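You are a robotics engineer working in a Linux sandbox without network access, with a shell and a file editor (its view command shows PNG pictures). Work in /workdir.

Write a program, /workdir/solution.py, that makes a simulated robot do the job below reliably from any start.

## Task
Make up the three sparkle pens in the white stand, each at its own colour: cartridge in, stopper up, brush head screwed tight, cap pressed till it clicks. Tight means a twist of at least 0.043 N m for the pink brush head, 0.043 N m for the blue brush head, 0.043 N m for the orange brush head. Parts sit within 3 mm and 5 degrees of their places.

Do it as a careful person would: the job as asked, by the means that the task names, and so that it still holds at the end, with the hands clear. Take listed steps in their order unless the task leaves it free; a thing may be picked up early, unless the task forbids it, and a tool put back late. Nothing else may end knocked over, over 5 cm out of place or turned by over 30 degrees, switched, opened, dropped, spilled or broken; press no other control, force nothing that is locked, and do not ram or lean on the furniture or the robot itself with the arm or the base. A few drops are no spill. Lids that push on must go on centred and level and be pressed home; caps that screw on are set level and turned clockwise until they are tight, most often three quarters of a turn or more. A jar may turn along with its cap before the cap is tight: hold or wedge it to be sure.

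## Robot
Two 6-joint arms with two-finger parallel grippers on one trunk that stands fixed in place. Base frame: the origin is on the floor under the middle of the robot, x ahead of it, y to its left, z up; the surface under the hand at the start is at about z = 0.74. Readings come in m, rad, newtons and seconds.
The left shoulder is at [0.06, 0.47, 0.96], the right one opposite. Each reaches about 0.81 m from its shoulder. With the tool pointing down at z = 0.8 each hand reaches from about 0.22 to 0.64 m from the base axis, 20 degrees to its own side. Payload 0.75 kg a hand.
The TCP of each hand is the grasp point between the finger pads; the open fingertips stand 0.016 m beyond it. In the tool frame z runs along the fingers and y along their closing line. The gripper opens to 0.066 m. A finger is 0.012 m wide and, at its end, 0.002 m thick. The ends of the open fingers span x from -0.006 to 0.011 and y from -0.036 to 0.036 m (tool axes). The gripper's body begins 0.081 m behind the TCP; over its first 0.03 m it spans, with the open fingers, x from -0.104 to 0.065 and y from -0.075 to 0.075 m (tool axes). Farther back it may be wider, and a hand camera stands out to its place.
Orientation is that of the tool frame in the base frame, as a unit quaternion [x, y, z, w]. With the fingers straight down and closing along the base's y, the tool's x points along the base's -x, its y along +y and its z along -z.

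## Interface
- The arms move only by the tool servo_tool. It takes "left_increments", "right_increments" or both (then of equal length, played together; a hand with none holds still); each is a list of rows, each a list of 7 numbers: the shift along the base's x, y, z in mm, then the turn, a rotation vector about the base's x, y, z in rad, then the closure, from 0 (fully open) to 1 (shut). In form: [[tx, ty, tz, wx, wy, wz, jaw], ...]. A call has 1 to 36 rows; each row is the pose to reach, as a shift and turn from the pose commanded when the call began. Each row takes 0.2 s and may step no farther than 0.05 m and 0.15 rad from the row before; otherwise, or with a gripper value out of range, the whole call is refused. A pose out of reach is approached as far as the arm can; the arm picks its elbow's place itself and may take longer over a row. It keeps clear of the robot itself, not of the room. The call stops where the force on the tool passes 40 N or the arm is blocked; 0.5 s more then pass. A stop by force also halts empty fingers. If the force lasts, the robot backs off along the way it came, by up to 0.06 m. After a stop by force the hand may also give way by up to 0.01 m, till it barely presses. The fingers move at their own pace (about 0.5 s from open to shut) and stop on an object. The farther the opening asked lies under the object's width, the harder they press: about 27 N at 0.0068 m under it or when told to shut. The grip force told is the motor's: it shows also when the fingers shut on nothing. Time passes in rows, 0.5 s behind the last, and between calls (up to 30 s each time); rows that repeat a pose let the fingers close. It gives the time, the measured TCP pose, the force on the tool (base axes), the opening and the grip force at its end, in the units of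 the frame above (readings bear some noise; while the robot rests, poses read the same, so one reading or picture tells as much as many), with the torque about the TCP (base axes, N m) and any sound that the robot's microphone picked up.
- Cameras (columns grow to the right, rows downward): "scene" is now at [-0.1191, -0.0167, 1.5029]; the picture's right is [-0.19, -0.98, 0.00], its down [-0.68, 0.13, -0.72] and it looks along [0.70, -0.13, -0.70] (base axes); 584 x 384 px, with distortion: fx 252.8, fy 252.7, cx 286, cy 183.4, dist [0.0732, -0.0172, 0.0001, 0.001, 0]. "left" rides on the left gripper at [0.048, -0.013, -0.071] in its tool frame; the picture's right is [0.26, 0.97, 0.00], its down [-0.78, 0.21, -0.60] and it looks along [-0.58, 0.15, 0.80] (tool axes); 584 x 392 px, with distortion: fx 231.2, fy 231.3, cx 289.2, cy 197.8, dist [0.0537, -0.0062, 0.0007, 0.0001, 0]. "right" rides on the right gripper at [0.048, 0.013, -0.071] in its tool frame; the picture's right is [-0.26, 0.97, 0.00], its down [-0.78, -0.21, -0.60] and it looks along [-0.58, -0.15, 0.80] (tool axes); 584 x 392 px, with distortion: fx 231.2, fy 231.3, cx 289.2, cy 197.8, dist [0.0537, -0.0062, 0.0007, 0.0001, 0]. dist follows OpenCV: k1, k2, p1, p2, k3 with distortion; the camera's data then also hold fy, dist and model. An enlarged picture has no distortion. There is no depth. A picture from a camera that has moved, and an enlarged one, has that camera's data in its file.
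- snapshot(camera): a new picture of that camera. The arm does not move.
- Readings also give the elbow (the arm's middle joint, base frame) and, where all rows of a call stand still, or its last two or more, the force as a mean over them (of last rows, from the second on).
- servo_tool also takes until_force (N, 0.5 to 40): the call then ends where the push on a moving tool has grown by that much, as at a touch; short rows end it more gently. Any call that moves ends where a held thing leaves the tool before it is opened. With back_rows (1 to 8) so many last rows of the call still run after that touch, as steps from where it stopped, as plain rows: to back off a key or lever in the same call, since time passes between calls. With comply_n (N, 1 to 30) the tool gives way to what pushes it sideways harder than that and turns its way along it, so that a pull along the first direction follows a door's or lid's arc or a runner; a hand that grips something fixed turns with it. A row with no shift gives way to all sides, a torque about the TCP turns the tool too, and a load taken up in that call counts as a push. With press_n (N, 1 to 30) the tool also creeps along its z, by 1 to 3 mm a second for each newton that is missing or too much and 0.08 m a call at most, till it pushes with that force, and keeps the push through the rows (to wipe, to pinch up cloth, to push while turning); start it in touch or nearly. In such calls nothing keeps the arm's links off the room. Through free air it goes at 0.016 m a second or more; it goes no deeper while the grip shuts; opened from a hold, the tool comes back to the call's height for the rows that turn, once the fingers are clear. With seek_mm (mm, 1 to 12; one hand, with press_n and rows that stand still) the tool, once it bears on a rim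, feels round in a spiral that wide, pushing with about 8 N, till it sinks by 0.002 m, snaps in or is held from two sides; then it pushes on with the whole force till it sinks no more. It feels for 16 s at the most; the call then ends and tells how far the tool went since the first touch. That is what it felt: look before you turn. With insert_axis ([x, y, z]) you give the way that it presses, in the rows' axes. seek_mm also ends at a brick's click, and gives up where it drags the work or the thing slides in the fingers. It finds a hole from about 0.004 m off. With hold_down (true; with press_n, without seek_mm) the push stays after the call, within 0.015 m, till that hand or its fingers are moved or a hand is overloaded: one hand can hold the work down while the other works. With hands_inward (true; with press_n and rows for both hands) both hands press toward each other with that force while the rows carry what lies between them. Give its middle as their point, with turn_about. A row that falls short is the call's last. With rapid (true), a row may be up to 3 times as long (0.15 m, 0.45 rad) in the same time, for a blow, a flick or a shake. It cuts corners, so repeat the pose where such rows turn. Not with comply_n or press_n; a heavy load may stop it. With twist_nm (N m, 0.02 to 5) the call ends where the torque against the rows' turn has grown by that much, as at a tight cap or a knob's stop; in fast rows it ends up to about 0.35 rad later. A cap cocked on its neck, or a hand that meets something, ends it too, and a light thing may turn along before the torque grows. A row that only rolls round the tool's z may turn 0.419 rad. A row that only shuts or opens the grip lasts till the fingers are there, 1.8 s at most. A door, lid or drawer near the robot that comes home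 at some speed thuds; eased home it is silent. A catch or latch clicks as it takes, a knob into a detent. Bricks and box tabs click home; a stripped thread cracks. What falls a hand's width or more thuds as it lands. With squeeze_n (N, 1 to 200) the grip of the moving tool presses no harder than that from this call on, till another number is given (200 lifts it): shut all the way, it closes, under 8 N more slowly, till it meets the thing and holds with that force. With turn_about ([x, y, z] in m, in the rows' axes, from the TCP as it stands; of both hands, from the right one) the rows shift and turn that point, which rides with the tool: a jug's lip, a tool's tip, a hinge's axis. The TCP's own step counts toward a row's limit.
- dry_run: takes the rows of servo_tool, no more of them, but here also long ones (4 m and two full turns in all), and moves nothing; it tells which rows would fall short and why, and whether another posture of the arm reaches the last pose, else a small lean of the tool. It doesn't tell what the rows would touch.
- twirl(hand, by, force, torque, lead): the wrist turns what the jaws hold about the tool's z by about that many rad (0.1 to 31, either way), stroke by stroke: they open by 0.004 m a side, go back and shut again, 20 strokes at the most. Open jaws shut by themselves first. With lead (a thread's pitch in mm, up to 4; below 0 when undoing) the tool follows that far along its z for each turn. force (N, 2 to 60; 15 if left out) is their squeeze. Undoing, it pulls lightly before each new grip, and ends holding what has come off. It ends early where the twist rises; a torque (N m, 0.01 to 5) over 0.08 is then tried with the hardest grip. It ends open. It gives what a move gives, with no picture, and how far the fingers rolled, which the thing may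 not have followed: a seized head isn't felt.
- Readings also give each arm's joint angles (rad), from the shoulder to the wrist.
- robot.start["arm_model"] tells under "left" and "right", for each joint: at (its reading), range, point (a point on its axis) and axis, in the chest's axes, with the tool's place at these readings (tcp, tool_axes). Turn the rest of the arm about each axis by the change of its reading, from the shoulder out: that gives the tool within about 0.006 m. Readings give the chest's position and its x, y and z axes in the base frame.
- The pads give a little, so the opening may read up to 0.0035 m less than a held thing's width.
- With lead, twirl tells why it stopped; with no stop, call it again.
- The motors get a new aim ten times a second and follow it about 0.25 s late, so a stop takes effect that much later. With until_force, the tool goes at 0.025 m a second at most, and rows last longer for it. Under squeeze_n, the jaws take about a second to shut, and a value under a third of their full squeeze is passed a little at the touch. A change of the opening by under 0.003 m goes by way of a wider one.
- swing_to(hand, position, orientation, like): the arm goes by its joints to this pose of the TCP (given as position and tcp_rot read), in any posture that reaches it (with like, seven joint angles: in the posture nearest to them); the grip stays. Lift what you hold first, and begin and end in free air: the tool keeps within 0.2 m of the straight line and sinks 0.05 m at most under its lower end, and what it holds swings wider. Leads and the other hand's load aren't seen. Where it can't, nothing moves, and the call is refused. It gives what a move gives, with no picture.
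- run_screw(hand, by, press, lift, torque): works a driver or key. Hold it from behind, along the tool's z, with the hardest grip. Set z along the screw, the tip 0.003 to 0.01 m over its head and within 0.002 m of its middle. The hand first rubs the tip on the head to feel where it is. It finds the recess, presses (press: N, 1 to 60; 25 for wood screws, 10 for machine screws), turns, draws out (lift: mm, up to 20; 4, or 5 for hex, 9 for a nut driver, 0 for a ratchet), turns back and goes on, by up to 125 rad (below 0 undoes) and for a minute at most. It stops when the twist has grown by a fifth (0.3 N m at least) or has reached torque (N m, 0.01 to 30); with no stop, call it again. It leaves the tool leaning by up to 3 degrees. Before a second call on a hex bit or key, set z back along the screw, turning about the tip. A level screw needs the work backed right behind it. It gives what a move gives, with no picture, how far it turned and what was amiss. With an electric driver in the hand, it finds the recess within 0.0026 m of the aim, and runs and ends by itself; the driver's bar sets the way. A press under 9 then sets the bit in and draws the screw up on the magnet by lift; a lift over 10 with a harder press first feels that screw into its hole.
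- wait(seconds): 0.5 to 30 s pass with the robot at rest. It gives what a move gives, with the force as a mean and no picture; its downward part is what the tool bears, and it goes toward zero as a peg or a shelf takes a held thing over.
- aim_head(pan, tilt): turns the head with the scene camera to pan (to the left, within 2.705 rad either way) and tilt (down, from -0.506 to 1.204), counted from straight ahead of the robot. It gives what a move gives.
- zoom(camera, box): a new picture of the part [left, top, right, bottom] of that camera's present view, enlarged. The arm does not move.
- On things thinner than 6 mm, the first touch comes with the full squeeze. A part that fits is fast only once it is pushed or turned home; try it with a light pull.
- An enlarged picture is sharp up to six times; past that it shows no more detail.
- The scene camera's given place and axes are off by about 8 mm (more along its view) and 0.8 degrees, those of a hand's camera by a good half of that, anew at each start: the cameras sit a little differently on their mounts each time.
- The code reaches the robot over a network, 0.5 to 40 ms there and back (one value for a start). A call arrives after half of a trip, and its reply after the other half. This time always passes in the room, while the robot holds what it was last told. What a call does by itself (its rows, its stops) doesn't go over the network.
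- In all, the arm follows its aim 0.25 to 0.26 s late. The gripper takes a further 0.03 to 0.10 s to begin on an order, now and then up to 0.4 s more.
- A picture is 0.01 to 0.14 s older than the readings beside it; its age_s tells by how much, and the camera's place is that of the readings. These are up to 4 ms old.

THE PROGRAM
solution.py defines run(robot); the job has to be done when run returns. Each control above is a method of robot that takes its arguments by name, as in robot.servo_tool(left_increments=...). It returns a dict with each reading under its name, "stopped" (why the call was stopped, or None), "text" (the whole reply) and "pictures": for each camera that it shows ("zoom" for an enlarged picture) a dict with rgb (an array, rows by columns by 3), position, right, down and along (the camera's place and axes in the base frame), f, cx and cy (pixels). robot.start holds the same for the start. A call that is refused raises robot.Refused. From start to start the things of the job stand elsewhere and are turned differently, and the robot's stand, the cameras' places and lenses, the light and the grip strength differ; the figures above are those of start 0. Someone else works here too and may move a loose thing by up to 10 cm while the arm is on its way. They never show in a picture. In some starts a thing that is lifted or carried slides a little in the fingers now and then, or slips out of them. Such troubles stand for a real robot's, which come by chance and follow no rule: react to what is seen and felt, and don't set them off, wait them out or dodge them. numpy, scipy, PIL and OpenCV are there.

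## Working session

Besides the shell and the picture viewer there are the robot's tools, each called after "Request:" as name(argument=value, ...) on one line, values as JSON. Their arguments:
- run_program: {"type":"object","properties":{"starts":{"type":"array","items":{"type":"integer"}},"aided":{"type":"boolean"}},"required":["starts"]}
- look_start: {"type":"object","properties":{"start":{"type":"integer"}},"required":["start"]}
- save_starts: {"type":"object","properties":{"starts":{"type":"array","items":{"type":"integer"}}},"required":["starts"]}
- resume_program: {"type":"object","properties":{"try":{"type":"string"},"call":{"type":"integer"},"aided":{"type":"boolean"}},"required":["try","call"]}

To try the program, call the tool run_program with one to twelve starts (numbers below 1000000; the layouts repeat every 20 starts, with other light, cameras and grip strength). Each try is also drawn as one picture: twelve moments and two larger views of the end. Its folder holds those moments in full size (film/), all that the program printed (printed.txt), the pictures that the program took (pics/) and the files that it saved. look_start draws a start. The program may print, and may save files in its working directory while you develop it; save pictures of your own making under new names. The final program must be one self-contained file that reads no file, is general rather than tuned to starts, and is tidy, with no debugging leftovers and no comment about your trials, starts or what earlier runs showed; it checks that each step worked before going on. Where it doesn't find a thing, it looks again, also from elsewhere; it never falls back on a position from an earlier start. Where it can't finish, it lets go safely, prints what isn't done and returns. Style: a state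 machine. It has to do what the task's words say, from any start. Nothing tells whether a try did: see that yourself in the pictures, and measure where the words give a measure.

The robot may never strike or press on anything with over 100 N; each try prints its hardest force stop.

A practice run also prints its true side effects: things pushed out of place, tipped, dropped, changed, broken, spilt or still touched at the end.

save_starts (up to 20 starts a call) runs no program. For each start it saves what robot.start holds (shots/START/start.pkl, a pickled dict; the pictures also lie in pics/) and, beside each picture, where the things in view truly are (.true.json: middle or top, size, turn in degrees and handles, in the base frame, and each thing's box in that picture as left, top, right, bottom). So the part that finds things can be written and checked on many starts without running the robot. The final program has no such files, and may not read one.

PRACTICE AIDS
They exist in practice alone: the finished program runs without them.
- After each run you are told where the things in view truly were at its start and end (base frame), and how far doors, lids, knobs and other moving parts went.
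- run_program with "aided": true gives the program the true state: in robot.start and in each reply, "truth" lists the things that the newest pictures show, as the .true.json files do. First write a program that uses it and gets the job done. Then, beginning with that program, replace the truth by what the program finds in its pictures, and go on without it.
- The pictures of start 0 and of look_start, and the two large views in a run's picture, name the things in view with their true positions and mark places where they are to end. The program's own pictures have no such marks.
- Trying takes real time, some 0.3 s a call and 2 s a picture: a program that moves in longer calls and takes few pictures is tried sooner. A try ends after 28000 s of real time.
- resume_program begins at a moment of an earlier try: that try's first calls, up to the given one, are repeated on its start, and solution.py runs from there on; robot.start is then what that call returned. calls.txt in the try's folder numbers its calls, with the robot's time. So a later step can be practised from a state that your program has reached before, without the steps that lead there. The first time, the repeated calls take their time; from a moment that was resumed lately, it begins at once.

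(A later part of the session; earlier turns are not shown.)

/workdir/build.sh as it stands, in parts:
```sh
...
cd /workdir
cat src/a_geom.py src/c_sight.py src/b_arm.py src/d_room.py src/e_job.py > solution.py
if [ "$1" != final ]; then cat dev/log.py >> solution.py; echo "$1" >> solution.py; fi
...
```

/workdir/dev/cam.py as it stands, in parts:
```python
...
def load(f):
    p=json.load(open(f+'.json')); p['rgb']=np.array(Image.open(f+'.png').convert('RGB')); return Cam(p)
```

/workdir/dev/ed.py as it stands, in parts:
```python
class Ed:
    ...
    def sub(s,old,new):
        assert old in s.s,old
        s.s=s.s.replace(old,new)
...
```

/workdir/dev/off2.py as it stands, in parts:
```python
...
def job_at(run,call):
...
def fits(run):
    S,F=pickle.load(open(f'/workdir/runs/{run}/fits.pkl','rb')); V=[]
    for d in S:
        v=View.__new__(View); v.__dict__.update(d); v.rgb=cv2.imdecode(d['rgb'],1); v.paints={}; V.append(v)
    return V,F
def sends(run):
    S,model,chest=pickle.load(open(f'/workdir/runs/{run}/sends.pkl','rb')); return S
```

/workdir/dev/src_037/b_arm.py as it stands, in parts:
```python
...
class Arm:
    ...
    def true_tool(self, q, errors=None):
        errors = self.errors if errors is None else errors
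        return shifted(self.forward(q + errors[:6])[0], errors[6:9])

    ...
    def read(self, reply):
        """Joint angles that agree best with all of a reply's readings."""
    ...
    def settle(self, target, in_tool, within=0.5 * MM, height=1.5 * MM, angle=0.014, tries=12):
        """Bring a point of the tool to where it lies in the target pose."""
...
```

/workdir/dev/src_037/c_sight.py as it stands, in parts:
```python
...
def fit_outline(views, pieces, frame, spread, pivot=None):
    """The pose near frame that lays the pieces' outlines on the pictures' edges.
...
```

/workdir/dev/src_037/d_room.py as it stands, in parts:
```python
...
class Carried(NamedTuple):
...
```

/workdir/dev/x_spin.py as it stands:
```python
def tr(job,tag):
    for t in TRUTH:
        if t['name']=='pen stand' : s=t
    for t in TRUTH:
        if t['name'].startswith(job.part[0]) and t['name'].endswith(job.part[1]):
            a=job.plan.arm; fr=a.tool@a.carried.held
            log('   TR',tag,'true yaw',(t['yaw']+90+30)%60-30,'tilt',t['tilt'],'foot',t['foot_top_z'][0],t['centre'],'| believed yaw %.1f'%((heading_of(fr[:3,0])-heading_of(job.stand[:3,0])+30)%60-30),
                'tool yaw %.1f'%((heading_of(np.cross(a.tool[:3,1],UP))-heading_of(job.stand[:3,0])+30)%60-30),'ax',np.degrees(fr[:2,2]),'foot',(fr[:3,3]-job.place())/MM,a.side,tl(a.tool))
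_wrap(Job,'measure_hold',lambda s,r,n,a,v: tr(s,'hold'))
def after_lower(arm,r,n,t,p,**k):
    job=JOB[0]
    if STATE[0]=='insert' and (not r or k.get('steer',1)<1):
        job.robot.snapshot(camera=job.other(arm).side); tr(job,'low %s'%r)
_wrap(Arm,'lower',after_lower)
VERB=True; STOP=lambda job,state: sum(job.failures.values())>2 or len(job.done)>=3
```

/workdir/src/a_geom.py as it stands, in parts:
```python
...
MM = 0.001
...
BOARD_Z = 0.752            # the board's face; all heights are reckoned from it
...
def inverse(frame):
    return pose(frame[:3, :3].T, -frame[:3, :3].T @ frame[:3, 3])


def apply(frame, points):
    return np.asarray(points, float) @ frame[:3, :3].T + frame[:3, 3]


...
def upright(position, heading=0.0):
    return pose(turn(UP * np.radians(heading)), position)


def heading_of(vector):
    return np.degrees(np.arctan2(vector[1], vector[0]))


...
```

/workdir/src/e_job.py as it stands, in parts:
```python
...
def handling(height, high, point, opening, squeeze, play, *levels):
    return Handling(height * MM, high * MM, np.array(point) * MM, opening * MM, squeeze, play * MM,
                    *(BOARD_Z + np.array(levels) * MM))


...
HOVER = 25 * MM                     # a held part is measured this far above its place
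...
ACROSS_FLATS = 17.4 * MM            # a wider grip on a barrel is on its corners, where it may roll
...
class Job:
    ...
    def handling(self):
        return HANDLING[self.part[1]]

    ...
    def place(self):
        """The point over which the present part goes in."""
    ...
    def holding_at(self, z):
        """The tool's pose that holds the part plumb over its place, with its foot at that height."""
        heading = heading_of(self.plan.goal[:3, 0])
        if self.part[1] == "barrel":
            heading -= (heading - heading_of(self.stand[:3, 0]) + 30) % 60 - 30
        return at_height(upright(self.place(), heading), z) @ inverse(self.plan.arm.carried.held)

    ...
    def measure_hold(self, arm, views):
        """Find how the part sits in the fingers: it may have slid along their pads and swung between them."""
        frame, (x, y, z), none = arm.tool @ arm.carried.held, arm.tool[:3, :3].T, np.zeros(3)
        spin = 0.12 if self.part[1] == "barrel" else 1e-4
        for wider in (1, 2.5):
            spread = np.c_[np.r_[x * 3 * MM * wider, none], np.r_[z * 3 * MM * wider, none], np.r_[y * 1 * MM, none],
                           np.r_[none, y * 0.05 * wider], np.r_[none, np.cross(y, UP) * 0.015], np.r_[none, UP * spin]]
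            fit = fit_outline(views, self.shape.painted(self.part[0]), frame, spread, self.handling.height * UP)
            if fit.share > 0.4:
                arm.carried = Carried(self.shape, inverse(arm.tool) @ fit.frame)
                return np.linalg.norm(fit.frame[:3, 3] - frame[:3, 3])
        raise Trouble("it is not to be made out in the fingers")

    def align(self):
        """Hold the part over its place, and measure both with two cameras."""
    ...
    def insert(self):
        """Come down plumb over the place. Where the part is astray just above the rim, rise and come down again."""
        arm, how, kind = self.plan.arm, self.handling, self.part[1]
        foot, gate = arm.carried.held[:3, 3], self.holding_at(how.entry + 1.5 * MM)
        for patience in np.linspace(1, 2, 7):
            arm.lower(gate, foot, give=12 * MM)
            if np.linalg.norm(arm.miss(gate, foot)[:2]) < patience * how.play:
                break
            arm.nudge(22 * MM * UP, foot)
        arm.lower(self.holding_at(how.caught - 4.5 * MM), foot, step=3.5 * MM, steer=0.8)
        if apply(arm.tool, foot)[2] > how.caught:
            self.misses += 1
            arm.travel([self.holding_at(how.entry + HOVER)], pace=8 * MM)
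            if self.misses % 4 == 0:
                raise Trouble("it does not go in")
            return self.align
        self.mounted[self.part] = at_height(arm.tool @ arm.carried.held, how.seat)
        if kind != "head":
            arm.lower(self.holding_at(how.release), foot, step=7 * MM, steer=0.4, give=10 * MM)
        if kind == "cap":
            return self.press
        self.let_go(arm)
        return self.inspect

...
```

```bash
cd /workdir && cat > dev/t49.py <<'EOF'
import sys
exec(open('dev/off2.py').read())
np.set_printoptions(suppress=True,precision=1,linewidth=220)
# foot path in insert
run=sys.argv[1]; want=sys.argv[2:]
S=sends(run); ch=pickle.load(open(f'runs/{run}/checks.pkl','rb')); keys=sorted(ch)
for k,k2 in zip(keys,keys[1:]):
    name=pickle.loads(ch[k])[0]
    if name!='insert': continue
    job=job_at(run,k)
    if not all(w in job.part for w in want): continue
    arm=job.plan.arm; foot=arm.carried.held[:3,3]; print(k,job.part,arm.side)
    for d in S:
        if k<d['call']<=k2 and d['side']==arm.side:
            t=arm.true_tool(d['q2'],d['errors']); fr=t@arm.carried.held; r=d['reply']
            print('  ',d['call'],d['who'][1][:7].ljust(7),'cmd',np.array(d['steps'][-1][:3])/MM,'want',d.get('shift',np.zeros(3))/MM,'foot',(apply(t,foot)-np.r_[job.place()[:2],BOARD_Z+job.handling.entry-BOARD_Z])/MM,'ax',np.degrees(fr[:2,2]),'F',r[arm.side+'_force'])
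EOF
python3 dev/t49.py 041_start116 pink barrel;  python3 dev/t49.py 041_start105 pink barrel
```

```text
238 ('pink', 'barrel') left
   239 lower   cmd [ 1.3  1.5 -4.8] want [ 1.5  1.4 -4. ] foot [ 0.6  0.7 22.5] ax [0.7 0.8] F [0.5, -1.6, 2.3]
   240 lower   cmd [-4.4 -3.8 -4.2] want [-0.7 -0.8 -4.2] foot [ 1.1  0.2 18.9] ax [0.6 0.9] F [1.8, 0.0, 2.2]
   241 lower   cmd [-1.2 -0.5 -4.3] want [-1.2 -0.5 -4.3] foot [ 0.5 -0.2 15.2] ax [0.6 0.9] F [1.5, 0.3, 1.3]
   242 lower   cmd [-0.4  0.1 -4.6] want [-0.4  0.1 -4.6] foot [0.1 0.3 9.5] ax [0.5 0.8] F [0.7, 0.1, 3.3]
   243 lower   cmd [-0.2 -0.3 -4. ] want [-0.2 -0.3 -4. ] foot [ 0.4 -0.3  6. ] ax [0.5 0.9] F [0.8, 0.3, 2.5]
   244 lower   cmd [-0.3  0.2 -4.5] want [-0.3  0.2 -4.5] foot [-0.8 -0.2  2. ] ax [0.6 0.8] F [-0.1, -0.1, 2.0]
   245 insert  cmd [ 8.3 -2.6 38.2] want [ 0.  0. 22.] foot [ 0.3 -2.3 28. ] ax [ 1.5 -0. ] F [-3.6, 3.7, -1.4]
   246 lower   cmd [-1.2  3.7 -4. ] want [ 0.3  1.9 -3.8] foot [-0.7 -0.9 22. ] ax [ 1.5 -0.1] F [5.3, -7.8, -1.4]
   247 lower   cmd [ 0.6  1.4 -6. ] want [ 1.   1.  -4.1] foot [-0.2 -0.1 17.7] ax [1.4 0. ] F [5.0, -5.4, 0.2]
   248 lower   cmd [-0.2  0.6 -6.6] want [ 0.2  0.1 -4. ] foot [-0.3  0.3 12.6] ax [1.3 0.2] F [3.9, -5.8, -0.2]
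   249 lower   cmd [-0.4  0.4 -6.8] want [ 0.2 -0.2 -3.7] foot [ 0.3 -0.1  9.8] ax [1.  0.4] F [0.9, -3.1, 1.0]
   250 lower   cmd [-4.3 -2.5 -6.4] want [-0.3  0.  -4.1] foot [0.1 0.5 5.3] ax [0.9 0.6] F [1.6, -3.0, 0.2]
   251 lower   cmd [-0.7 -0.  -5.8] want [-0.3 -0.5 -3.8] foot [-0.4  1.2  0.5] ax [0.9 0.6] F [1.7, -2.2, 0.7]
   252 insert  cmd [ 4.7 -5.5 38.1] want [ 0.  0. 22.] foot [ 2.4 -1.9 28.1] ax [ 1.6 -0.2] F [-2.7, 4.0, -1.7]
   253 lower   cmd [-3.7  3.2 -6.2] want [-1.8  1.1 -3.8] foot [-0.1  0.9 18.2] ax [ 1.7 -0.4] F [6.9, -8.4, -1.7]
   254 lower   cmd [-0.8 -0.1 -7.8] want [-0.1 -0.8 -4.2] foot [-0.7  1.3 12.7] ax [ 1.6 -0.2] F [6.3, -7.1, -2.3]
   255 lower   cmd [-0.5  0.  -8.6] want [ 0.4 -0.9 -3.7] foot [-0.5  1.7  7.5] ax [ 1.4 -0. ] F [5.2, -5.7, -1.5]
   256 lower   cmd [-0.5 -0.7 -9.2] want [ 0.1 -1.4 -6. ] foot [-0.1  0.3  3.5] ax [1.  0.4] F [2.1, -3.3, 0.6]
   257 lower   cmd [-0.  -0.3 -2. ] want [-0.  -0.3 -2. ] foot [ 0.1 -0.2  3.5] ax [0.9 0.4] F [2.4, -0.5, -0.2]
   258 lower   cmd [ 0.   0.2 -2. ] want [ 0.   0.2 -2. ] foot [ 0.3 -0.8  2.9] ax [0.8 0.6] F [2.5, -2.7, 0.6]
   259 lower   cmd [ 3.7  3.7 -1.4] want [-0.1  0.6 -1.4] foot [ 0.2 -1.3  2.6] ax [0.8 0.7] F [0.7, -1.2, 2.5]
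   260 lower   cmd [ 0.3  0.9 -0.3] want [ 0.1  1.1 -1.2] foot [-0.  -0.8  1.4] ax [0.8 0.7] F [-0.2, -2.0, 1.1]
   261 lower   cmd [ 0.2  0.5 -4. ] want [ 0.2  0.5 -4. ] foot [ 0.1 -0.7 -0.6] ax [0.7 0.8] F [1.3, -1.4, 2.4]
   262 lower   cmd [ 0.   0.4 -3.3] want [ 0.   0.4 -3.3] foot [ 0.6 -1.4 -1.1] ax [0.6 0.9] F [1.2, -1.7, 8.4]
   263 lower   cmd [-0.1  0.8 -3.1] want [-0.1  0.8 -3.1] foot [ 0.8 -2.  -1.3] ax [0.5 1.2] F [2.1, -2.4, 10.7]
   264 g       cmd [0. 0. 4.] want [0. 0. 0.] foot [ 0.8 -1.9 -1.4] ax [0.5 1.2] F [2.7, -3.3, 6.0]
   266 insert  cmd [-2.5 -8.5 50.9] want [0. 0. 0.] foot [ 1.6 -0.8 28.5] ax [-0.2  0.1] F [1.0, 0.3, -2.2]
273 ('pink', 'barrel') left
   274 lower   cmd [ -1.   -0.7 -10. ] want [-0.1 -1.9 -3.9] foot [-2.   1.1 19.4] ax [-0.4 -0.9] F [3.8, -3.4, -0.5]
   275 lower   cmd [ 4.3  3.5 -9.7] want [ 1.6 -0.5 -4.5] foot [-1.5  0.4 14.8] ax [-0.8 -0.5] F [3.0, -4.4, 0.2]
   276 lower   cmd [ 1.4  0.1 -4.4] want [ 1.4  0.1 -4.4] foot [-0.5 -0.8 15.1] ax [-1.1 -0.2] F [-0.6, 0.1, 1.5]
   277 lower   cmd [ 0.7  0.9 -4.5] want [ 0.7  0.9 -4.5] foot [ 1.4 -0.7 13.1] ax [-1.3  0. ] F [-0.1, -0.6, 2.6]
   278 lower   cmd [-5.  -2.9 -3.9] want [-1.2  0.2 -3.9] foot [0.9 0.2 9. ] ax [-1.4 -0. ] F [-0.1, -0.6, 2.5]
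   279 lower   cmd [-0.9 -0.4 -3.7] want [-0.9 -0.4 -3.7] foot [1.  0.4 5.8] ax [-1.4  0. ] F [0.0, -0.2, 1.8]
   280 lower   cmd [-1.1 -0.6 -4.3] want [-1.1 -0.6 -4.3] foot [ 0.6 -0.   0.5] ax [-1.4  0. ] F [1.3, -0.4, 1.7]
   281 lower   cmd [-0.5 -0.1 -3.7] want [-0.5 -0.1 -3.7] foot [ 0.2  0.  -1.2] ax [-1.4  0.1] F [0.3, -0.2, 6.6]
   282 lower   cmd [-0.1 -0.  -3.1] want [-0.1 -0.  -3.1] foot [ 0.4 -0.5 -1.2] ax [-1.5  0.2] F [-1.6, 2.6, 6.5]
   283 lower   cmd [-0.2  0.3 -3.1] want [-0.2  0.3 -3.1] foot [ 1.2 -2.4 -1.6] ax [-1.9  0.5] F [-0.3, 0.6, 8.5]
   284 lower   cmd [ 3.2  4.2 -2.4] want [-0.4  1.4 -3. ] foot [ 1.  -2.5 -5.2] ax [-2.   0.7] F [0.9, -2.5, 5.4]
   285 lower   cmd [-0.1  1.4 -1.9] want [-0.3  1.5 -2.6] foot [ 0.9 -2.6 -7.2] ax [-2.  1.] F [1.6, -3.0, 5.6]
   286 lower   cmd [-0.1  1.6 -3.2] want [-0.2  1.6 -3.3] foot [  0.9  -2.6 -10. ] ax [-2.1  1.2] F [4.0, -6.5, 4.6]
   288 lower   cmd [-0.4  1.2 -7.5] want [-0.1  0.8 -6. ] foot [  1.1  -2.3 -13.4] ax [-2.3  1.5] F [1.5, -3.6, 9.6]
   289 lower   cmd [-0.2  0.7 -8.6] want [-0.2  0.7 -8.6] foot [  2.2  -2.9 -13.8] ax [-2.5  1.8] F [-0.2, -0.4, 15.4]
   290 lower   cmd [-0.5  0.8 -8.2] want [-0.5  0.8 -8.2] foot [  4.   -5.  -14.1] ax [-3.1  2.5] F [-1.8, 1.7, 21.2]
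   291 g       cmd [0. 0. 4.] want [0. 0. 0.] foot [  4.1  -5.1 -14. ] ax [-3.1  2.5] F [-2.7, 0.9, 15.8]
   293 let_go  cmd [  5.3 -12.5  35.7] want [0. 0. 0.] foot [  4.1  -4.8 -13.6] ax [-3.1  2.5] F [2.4, -2.3, -1.2]
   294 g       cmd [0. 0. 0.] want [0. 0. 0.] foot [  4.7  -4.4 -13.6] ax [-3.3  2.4] F [3.3, -3.1, -0.6]
   295 let_go  cmd [-6.  16.1 63.3] want [0. 0. 0.] foot [-2.4  6.1 46.7] ax [-3.4  2.5] F [6.4, -6.3, -1.1]
301 ('pink', 'barrel') left
   302 lower   cmd [-1.9 -1.  -4.9] want [-1.9 -1.3 -3.9] foot [ 0.1  1.3 21.4] ax [-1.2 -0.7] F [0.2, -1.5, 0.9]
   303 lower   cmd [-0.4 -1.1 -4. ] want [-0.4 -1.1 -4. ] foot [-0.8 -0.5 17.6] ax [-1.3 -0.6] F [-1.0, 1.1, 1.4]
   304 lower   cmd [ 5.1  3.3 -4. ] want [ 1.   0.6 -4. ] foot [-1.2 -1.2 14.4] ax [-1.3 -0.5] F [-0.6, -0.8, 2.0]
   305 lower   cmd [ 1.5  1.3 -4.3] want [ 1.5  1.3 -4.3] foot [0.5 0.3 9.9] ax [-1.3 -0.5] F [0.1, -0.8, 1.8]
   306 lower   cmd [-4.7 -3.  -4.2] want [-0.5 -0.3 -4.2] foot [0.9 0.1 6.7] ax [-1.3 -0.5] F [1.0, 0.2, 2.1]
   307 lower   cmd [-0.9 -0.3 -5.2] want [-0.9 -0.3 -5.2] foot [0.9 0.2 1.8] ax [-1.4 -0.5] F [1.6, -0.3, 1.6]
   308 insert  cmd [ 4.3 -6.2 38.3] want [ 0.  0. 22.] foot [ 1.5 -1.3 22.5] ax [-0.4 -1.9] F [-1.2, 1.8, -2.9]
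   309 lower   cmd [-3.8  3.7 -9.2] want [-1.2  0.7 -4.2] foot [-0.2  0.9 13.3] ax [-0.5 -1.9] F [5.9, -7.0, -2.1]
   310 lower   cmd [-1.   0.4 -9.3] want [-0.  -0.7 -3.9] foot [0.3 0.4 9.7] ax [-0.7 -1.4] F [3.9, -5.6, -0.1]
   311 lower   cmd [-1.1  0.7 -8.7] want [-0.4 -0.4 -4.1] foot [-1.3  0.3  4.6] ax [-1.  -1.1] F [2.9, -4.2, 0.3]
   312 lower   cmd [ 5.1  3.2 -4.8] want [ 1.3  0.1 -3.1] foot [-1.6 -1.2  3.7] ax [-1.1 -0.8] F [0.6, -2.1, 0.8]
   313 lower   cmd [ 2.   1.4 -2.2] want [ 2.   1.4 -2.2] foot [-0.3 -0.1  2.6] ax [-1.1 -0.7] F [0.7, -0.9, 2.0]
   314 lower   cmd [ 0.3  0.2 -1.2] want [ 0.3  0.2 -1.2] foot [-0.1 -0.1  2.3] ax [-1.1 -0.6] F [0.5, -0.6, 1.3]
   315 lower   cmd [ 0.1  0.1 -3.2] want [ 0.1  0.1 -3.2] foot [ 0.8 -0.1 -0.1] ax [-1.1 -0.6] F [-0.8, -0.3, 1.3]
   316 lower   cmd [-4.8 -2.8 -3.5] want [-0.6 -0.1 -3.5] foot [ 1.3 -1.  -0.7] ax [-1.3 -0.3] F [1.3, -1.3, 8.1]
   317 lower   cmd [-0.8  0.4 -3.3] want [-0.8  0.4 -3.3] foot [ 2.1 -2.1 -1. ] ax [-1.6 -0.1] F [2.3, -1.1, 8.5]
   318 g       cmd [0. 0. 4.] want [0. 0. 0.] foot [ 1.9 -2.1 -1. ] ax [-1.6 -0.1] F [1.4, -0.6, 6.2]
   320 insert  cmd [ 9.1 -1.1 51.6] want [0. 0. 0.] foot [ 0.4 -1.  26.9] ax [-0.1  0.3] F [-0.7, -0.7, -3.2]
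326 ('pink', 'barrel') left
   327 lower   cmd [-2.2  3.2 -9. ] want [ 0.1 -0.3 -3.8] foot [-0.8  1.4 23.2] ax [ 1.  -1.2] F [4.7, -7.5, -1.9]
   328 lower   cmd [ -4.3  -1.9 -11.4] want [ 0.5 -0.9 -4.3] foot [-0.2  1.4 18.7] ax [ 0.5 -0.6] F [2.8, -4.1, 0.6]
   329 lower   cmd [-0.6 -0.3 -8. ] want [-0.1 -1.1 -4.3] foot [ 0.1  0.8 15.6] ax [ 0.2 -0.2] F [0.8, -3.0, 1.6]
   330 lower   cmd [-0.3 -0.7 -3.5] want [-0.3 -0.7 -3.5] foot [ 0.7 -0.4 15.8] ax [0.  0.1] F [0.6, -1.1, 2.5]
   331 lower   cmd [-0.6  0.1 -3.6] want [-0.6  0.1 -3.6] foot [ 0.8 -0.3 12.4] ax [ 0. -0.] F [-0.7, 1.0, 2.6]
   332 lower   cmd [-0.7  0.1 -3.6] want [-0.7  0.1 -3.6] foot [-0.3 -1.7  9.8] ax [-0.1  0.2] F [0.1, -0.2, 2.9]
   333 lower   cmd [ 4.9  4.2 -4.2] want [ 0.7  1.5 -4.2] foot [-2.  -1.9  6. ] ax [0.  0.3] F [0.9, -1.0, 2.0]
   334 lower   cmd [ 2.5  2.1 -4.5] want [ 2.5  2.1 -4.5] foot [0.2 0.8 1.5] ax [0.1 0.3] F [0.2, -1.5, 0.8]
   335 insert  cmd [ 0.1 -9.  38.4] want [ 0.  0. 22.] foot [ 2.3  1.2 20.2] ax [ 1.  -1.3] F [-0.3, 1.2, -1.9]
   336 lower   cmd [-5.2  1.6 -8.9] want [-2.7 -1.5 -3.7] foot [-0.3  1.2 13.7] ax [ 0.7 -1.1] F [6.2, -7.1, -2.4]
   337 lower   cmd [ -0.9   0.7 -10.7] want [ 0.  -0.9 -4.1] foot [0.2 0.3 9.9] ax [ 0.5 -0.5] F [3.6, -3.7, -0.1]
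   338 lower   cmd [-1.   0.9 -9.6] want [-0.3 -0.3 -4.2] foot [-0.8  1.   5. ] ax [ 0.3 -0.2] F [2.8, -3.3, 0.3]
   339 lower   cmd [ 7.2 -1.4  1.5] want [ 0.6 -0.6 -3.5] foot [-0.3 -1.2  6.7] ax [ 0.3 -0.2] F [-5.2, 5.0, 0.5]
   340 lower   cmd [-1.7  4.5 -9.7] want [ 0.6  1.1 -5.2] foot [ 0.3 -2.3  2.4] ax [0.1 0.3] F [-0.6, -1.4, 1.7]
   341 lower   cmd [0.6 1.3 0.9] want [ 0.3  1.8 -1.2] foot [-0.3 -0.1  0.1] ax [0.2 0. ] F [1.4, -2.6, 0.4]
   342 lower   cmd [-0.1  0.7 -6.9] want [ 0.3  0.1 -3.5] foot [ 1.2 -1.3 -0.9] ax [-0.1  0.6] F [0.1, -2.1, 8.3]
   343 lower   cmd [-5.  -2.1 -3.2] want [-0.7  0.6 -3.2] foot [ 2.2 -2.6 -0.7] ax [-0.4  1. ] F [1.7, -0.8, 9.1]
   344 lower   cmd [-1.4  1.  -2.8] want [-1.2  1.3 -3.3] foot [ 1.5 -1.6 -4.3] ax [-0.6  1.2] F [2.2, -2.5, 2.6]
   345 lower   cmd [-0.9  0.8 -3.1] want [-0.9  0.8 -3.1] foot [ 1.5 -1.7 -6.3] ax [-0.7  1.4] F [1.6, -3.8, 2.9]
   346 lower   cmd [-0.9  0.8 -4.2] want [-0.9  0.8 -4.2] foot [ 0.9 -0.7 -9.3] ax [-0.8  1.5] F [2.8, -4.7, 3.6]
   347 lower   cmd [-0.6  0.3 -1.2] want [-0.6  0.3 -1.2] foot [  0.7  -0.6 -10.2] ax [-0.8  1.5] F [4.7, -4.2, 3.7]
   349 lower   cmd [-0.2  0.1 -5.9] want [-0.2  0.1 -5.9] foot [  0.8  -0.7 -13.1] ax [-0.9  1.6] F [1.6, -1.5, 8.4]
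   350 lower   cmd [-0.2  0.2 -8.9] want [-0.2  0.2 -8.9] foot [  1.   -1.5 -21.4] ax [-0.9  1.8] F [3.3, -3.3, 6.4]
   352 let_go  cmd [ 9.3 -5.1 22.7] want [0. 0. 0.] foot [  1.   -1.3 -21.9] ax [-1.   1.8] F [1.3, -3.0, -2.7]
   353 g       cmd [0. 0. 0.] want [0. 0. 0.] foot [  0.9  -1.6 -21.7] ax [-1.   1.8] F [2.7, -2.9, -1.6]
   354 let_go  cmd [-7.9 19.9 59.9] want [0. 0. 0.] foot [-6.7 13.5 35.9] ax [-1.1  1.9] F [5.5, -6.7, -2.1]
```

```bash
cd /workdir && for r in runs/0{2,3}*_start*; do if ! grep -q "DROP at" $r/log.txt 2>/dev/null; then grep -v "in place\|All three\|Not done" $r/printed.txt | sed "s|^|$(basename $r) |"; fi; done | awk '{k=$0; if(k!=p)print; p=k}' | tail -50 | cut -c1-130
```

```text
023_start6 layout (np.float64(0.0), 6)
024_start0 orange barrel: it is not where it was seen
025_start0 blue cartridge: it is not to be made out in the fingers
025_start0 orange head: it is not to be made out in the fingers
025_start1 blue cartridge: it is not to be made out in the fingers
025_start1 blue cartridge: the part is not in the fingers
026_start15 pink barrel: it does not go in
026_start15 pink head: the right arm was stopped: stopped in row 1 (right hand): the force on the tool passed its limit at 43 N (t
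026_start15 blue head: the right arm was stopped: stopped in row 19 (right hand): the held thing left the tool; the commanded pose
026_start15 orange head: the right arm was stopped: stopped in row 19 (right hand): the held thing left the tool; the commanded po
026_start15 orange head: the right arm was stopped: stopped in row 18 (right hand): the held thing left the tool; the commanded po
026_start18 pink barrel: it does not go in
026_start18 pink head: the fingers did not close on it
026_start18 pink head: it is not in its place
026_start18 pink head: it is not where it was seen
026_start18 pink head: it is not to be found
026_start18 blue head: its place is not to be made out
026_start18 blue head: the right hand has no clear way
026_start6 blue barrel: it does not go in
026_start6 pink barrel: it does not go in
026_start6 pink barrel: the left arm was stopped: stopped in row 6 (left hand): the arm was blocked (hand on the other arm); the c
026_start6 pink barrel: it is not where it was seen
026_start6 pink barrel: it does not go in
026_start6 pink barrel: the left arm was stopped: stopped in row 3 (left hand): the force on the tool passed its limit at 40 N (th
026_start6 orange head: the right arm was stopped: stopped in row 19 (right hand): the held thing left the tool; the commanded pos
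029_start26 setting up: the board with the stand is not to be seen
029_start26 blue head: the fingers met something
029_start35 pink barrel: it does not go in
029_start35 blue cartridge: it is not where it was seen
029_start38 setting up: the board with the stand is not to be seen
031_start26 {'stopped': None, 'clock': 1.0, 'left_position': [0.3779, 0.1954, 0.9999], 'left_tcp_rot': [-0.092, 0.996, 0.009, -0.0
031_start26 {'stopped': None, 'text': 'taken', 'taken': ''} {'position': array([0.3344, 0.1742, 1.0697]), 'right': array([-0.4292,
031_start26 {'stopped': None, 'text': 'taken', 'taken': ''} {'position': array([0.3343, 0.1743, 1.0696]), 'right': array([-0.4294,
031_start26 {'stopped': None, 'text': 'taken', 'taken': ''} {'position': array([0.3343, 0.1743, 1.0695]), 'right': array([-0.4295,
031_start26 {'stopped': None, 'text': '3.98 times; it has an f, cx and cy of its own', '3.98 times; it has an f, cx and cy of its 
031_start26 {'stopped': None, 'clock': 2.1, 'left_position': [0.3776, 0.1957, 0.9995], 'left_tcp_rot': [-0.092, 0.996, 0.01, -0.00
032_start58 pink barrel: it does not go in
033_start31 blue head: neither hand can take it
036_start103 orange barrel: the fingers met something
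036_start104 orange barrel: it sits in the fingers so that it can't be put in
036_start111 orange head: the fingers did not close on it
036_start111 orange head: it is not in its place
036_start111 orange head: neither hand can take it
037_start109 blue cap: its place is not to be made out
037_start112 pink barrel: the fingers met something
038_start203 orange cartridge: it sits in the fingers so that it can't be put in
038_start204 orange barrel: it sits in the fingers so that it can't be put in
038_start207 pink barrel: its place is not to be made out
038_start207 blue cartridge: it does not stay where it is seen
038_start207 blue cartridge: it is not to be found
```

```bash
cd /workdir && cat > dev/t50.py <<'EOF'
import sys
exec(open('dev/off2.py').read())
np.set_printoptions(suppress=True,precision=2,linewidth=220)
for run in sorted(sum([glob.glob(f'runs/{r}_start*') for r in sys.argv[1:]],[])):
    run=os.path.basename(run); V,F=fits(run)
    for k,f in enumerate(F):
        if f['who']=='measure_hold' and f['part'][1]=='barrel':
            vs=[V[n] for n in f['views']]; sp=f['spread'].copy(); sp[5,5]=1e-4
            r=fit_outline(vs,f['pieces'],f['frame'],sp,f['pivot']); o=f['fit']
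            print(run,k,f['part'][0],'spin %.1f'%(heading_of(o[0][:3,0])-heading_of(f['frame'][:3,0])),'share %.2f -> %.2f'%(o[1],r.share),'dfoot',(r.frame-o[0])[:3,3]/MM,'dax',np.degrees((r.frame-o[0])[:2,2]))
EOF
python3 dev/t50.py 041
```

```text
041_start102 11 orange spin 1.5 share 0.83 -> 0.81 dfoot [-0.01  0.04  0.01] dax [ 0.07 -0.04]
041_start102 24 blue spin 2.4 share 0.81 -> 0.76 dfoot [ 0.02  0.05 -0.1 ] dax [ 0.04 -0.03]
041_start102 37 pink spin 1.1 share 0.76 -> 0.76 dfoot [ 0.    0.02 -0.01] dax [0.01 0.  ]
041_start105 5 orange spin -1.7 share 0.72 -> 0.70 dfoot [-0.06 -0.05  0.05] dax [0.02 0.08]
041_start105 12 blue spin 4.8 share 0.72 -> 0.67 dfoot [-0.15 -0.01 -0.  ] dax [ 0.33 -0.02]
041_start105 19 pink spin 3.7 share 0.77 -> 0.68 dfoot [ 0.02 -0.03 -0.06] dax [0.15 0.03]
041_start105 21 pink spin -0.7 share 0.77 -> 0.76 dfoot [ 0.02 -0.02 -0.01] dax [-0.05  0.01]
041_start109 11 orange spin 1.8 share 0.80 -> 0.77 dfoot [ 0.08 -0.02 -0.05] dax [ 0.08 -0.07]
041_start109 18 blue spin 1.0 share 0.76 -> 0.74 dfoot [-0.02  0.03 -0.02] dax [ 0.05 -0.07]
041_start109 31 pink spin 0.6 share 0.76 -> 0.76 dfoot [-0.    0.02  0.  ] dax [ 0.02 -0.  ]
041_start111 6 orange spin -1.8 share 0.81 -> 0.78 dfoot [-0.01 -0.02  0.06] dax [-0.06  0.02]
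041_start111 13 blue spin 3.1 share 0.81 -> 0.77 dfoot [-0.17 -0.06  0.14] dax [ 0.08 -0.08]
041_start111 26 pink spin 3.9 share 0.78 -> 0.73 dfoot [-0.27 -0.01  0.19] dax [ 0.15 -0.15]
041_start112 21 orange spin -1.3 share 0.73 -> 0.72 dfoot [-0.06 -0.08  0.22] dax [0.05 0.14]
041_start112 28 blue spin 6.0 share 0.74 -> 0.62 dfoot [ 0.19 -0.42  0.28] dax [0.2  0.43]
041_start112 43 pink spin 2.0 share 0.65 -> 0.62 dfoot [-0.05  0.12 -0.05] dax [ 0.13 -0.13]
041_start116 5 orange spin -0.1 share 0.80 -> 0.79 dfoot [-0. -0.  0.] dax [-0.    0.01]
041_start116 12 blue spin 2.4 share 0.78 -> 0.73 dfoot [ 0.01  0.03 -0.01] dax [ 0.05 -0.02]
041_start116 19 pink spin 3.6 share 0.70 -> 0.67 dfoot [0.01 0.15 0.01] dax [-0.09 -0.22]
041_start116 21 pink spin 2.3 share 0.73 -> 0.71 dfoot [-0.14  0.07  0.05] dax [ 0.1  -0.13]
041_start118 5 orange spin 2.1 share 0.82 -> 0.78 dfoot [ 0.04  0.06 -0.02] dax [ 0.02 -0.07]
041_start118 12 blue spin 3.1 share 0.80 -> 0.72 dfoot [ 0.07  0.05 -0.07] dax [-0.   -0.07]
041_start118 19 pink spin 6.0 share 0.74 -> 0.66 dfoot [-0.14  0.1   0.1 ] dax [ 0.19 -0.06]
041_start207 5 orange spin 2.0 share 0.81 -> 0.77 dfoot [ 0.01  0.05 -0.02] dax [ 0.07 -0.03]
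041_start207 12 blue spin 2.8 share 0.80 -> 0.73 dfoot [ 0.    0.05 -0.06] dax [ 0.1  -0.05]
041_start207 25 pink spin 2.8 share 0.72 -> 0.68 dfoot [-0.05  0.08  0.05] dax [ 0.16 -0.05]
```

```bash
cd /workdir && python3 - <<'EOF'
exec(open('dev/ed.py').read())
with Ed('src/e_job.py') as e:
    e.sub("""            if fit.share > 0.4:
                arm.carried = Carried(self.shape, inverse(arm.tool) @ fit.frame)
""","""            if fit.share > 0.4:
                held = inverse(arm.tool) @ fit.frame
                if self.part[1] == "barrel" and arm.width < ACROSS_FLATS:      # the pads tell its turn best
                    held = held @ upright(none, heading_of(held[1, :3]) % 60 - 30)
                arm.carried = Carried(self.shape, held)
""")
    e.sub("""        foot, gate = arm.carried.held[:3, 3], self.holding_at(how.entry + 1.5 * MM)
""","""        foot, gate = arm.carried.held[:3, 3], self.holding_at(how.entry + 1.5 * MM)
        arm.settle(self.holding_at(how.entry + HOVER), foot, within=4 * MM, height=5 * MM, angle=0.02, tries=4)
""")
EOF
python3 dev/lint.py; sed -i 's/len(job.done)>=3/len(job.done)>=6/' dev/x_spin.py; ./build.sh "$(cat dev/x_spin.py)"
```

```text
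undefined set()
attrs set()
unused {'_', '__init__'}
long []
1881 solution.py
```

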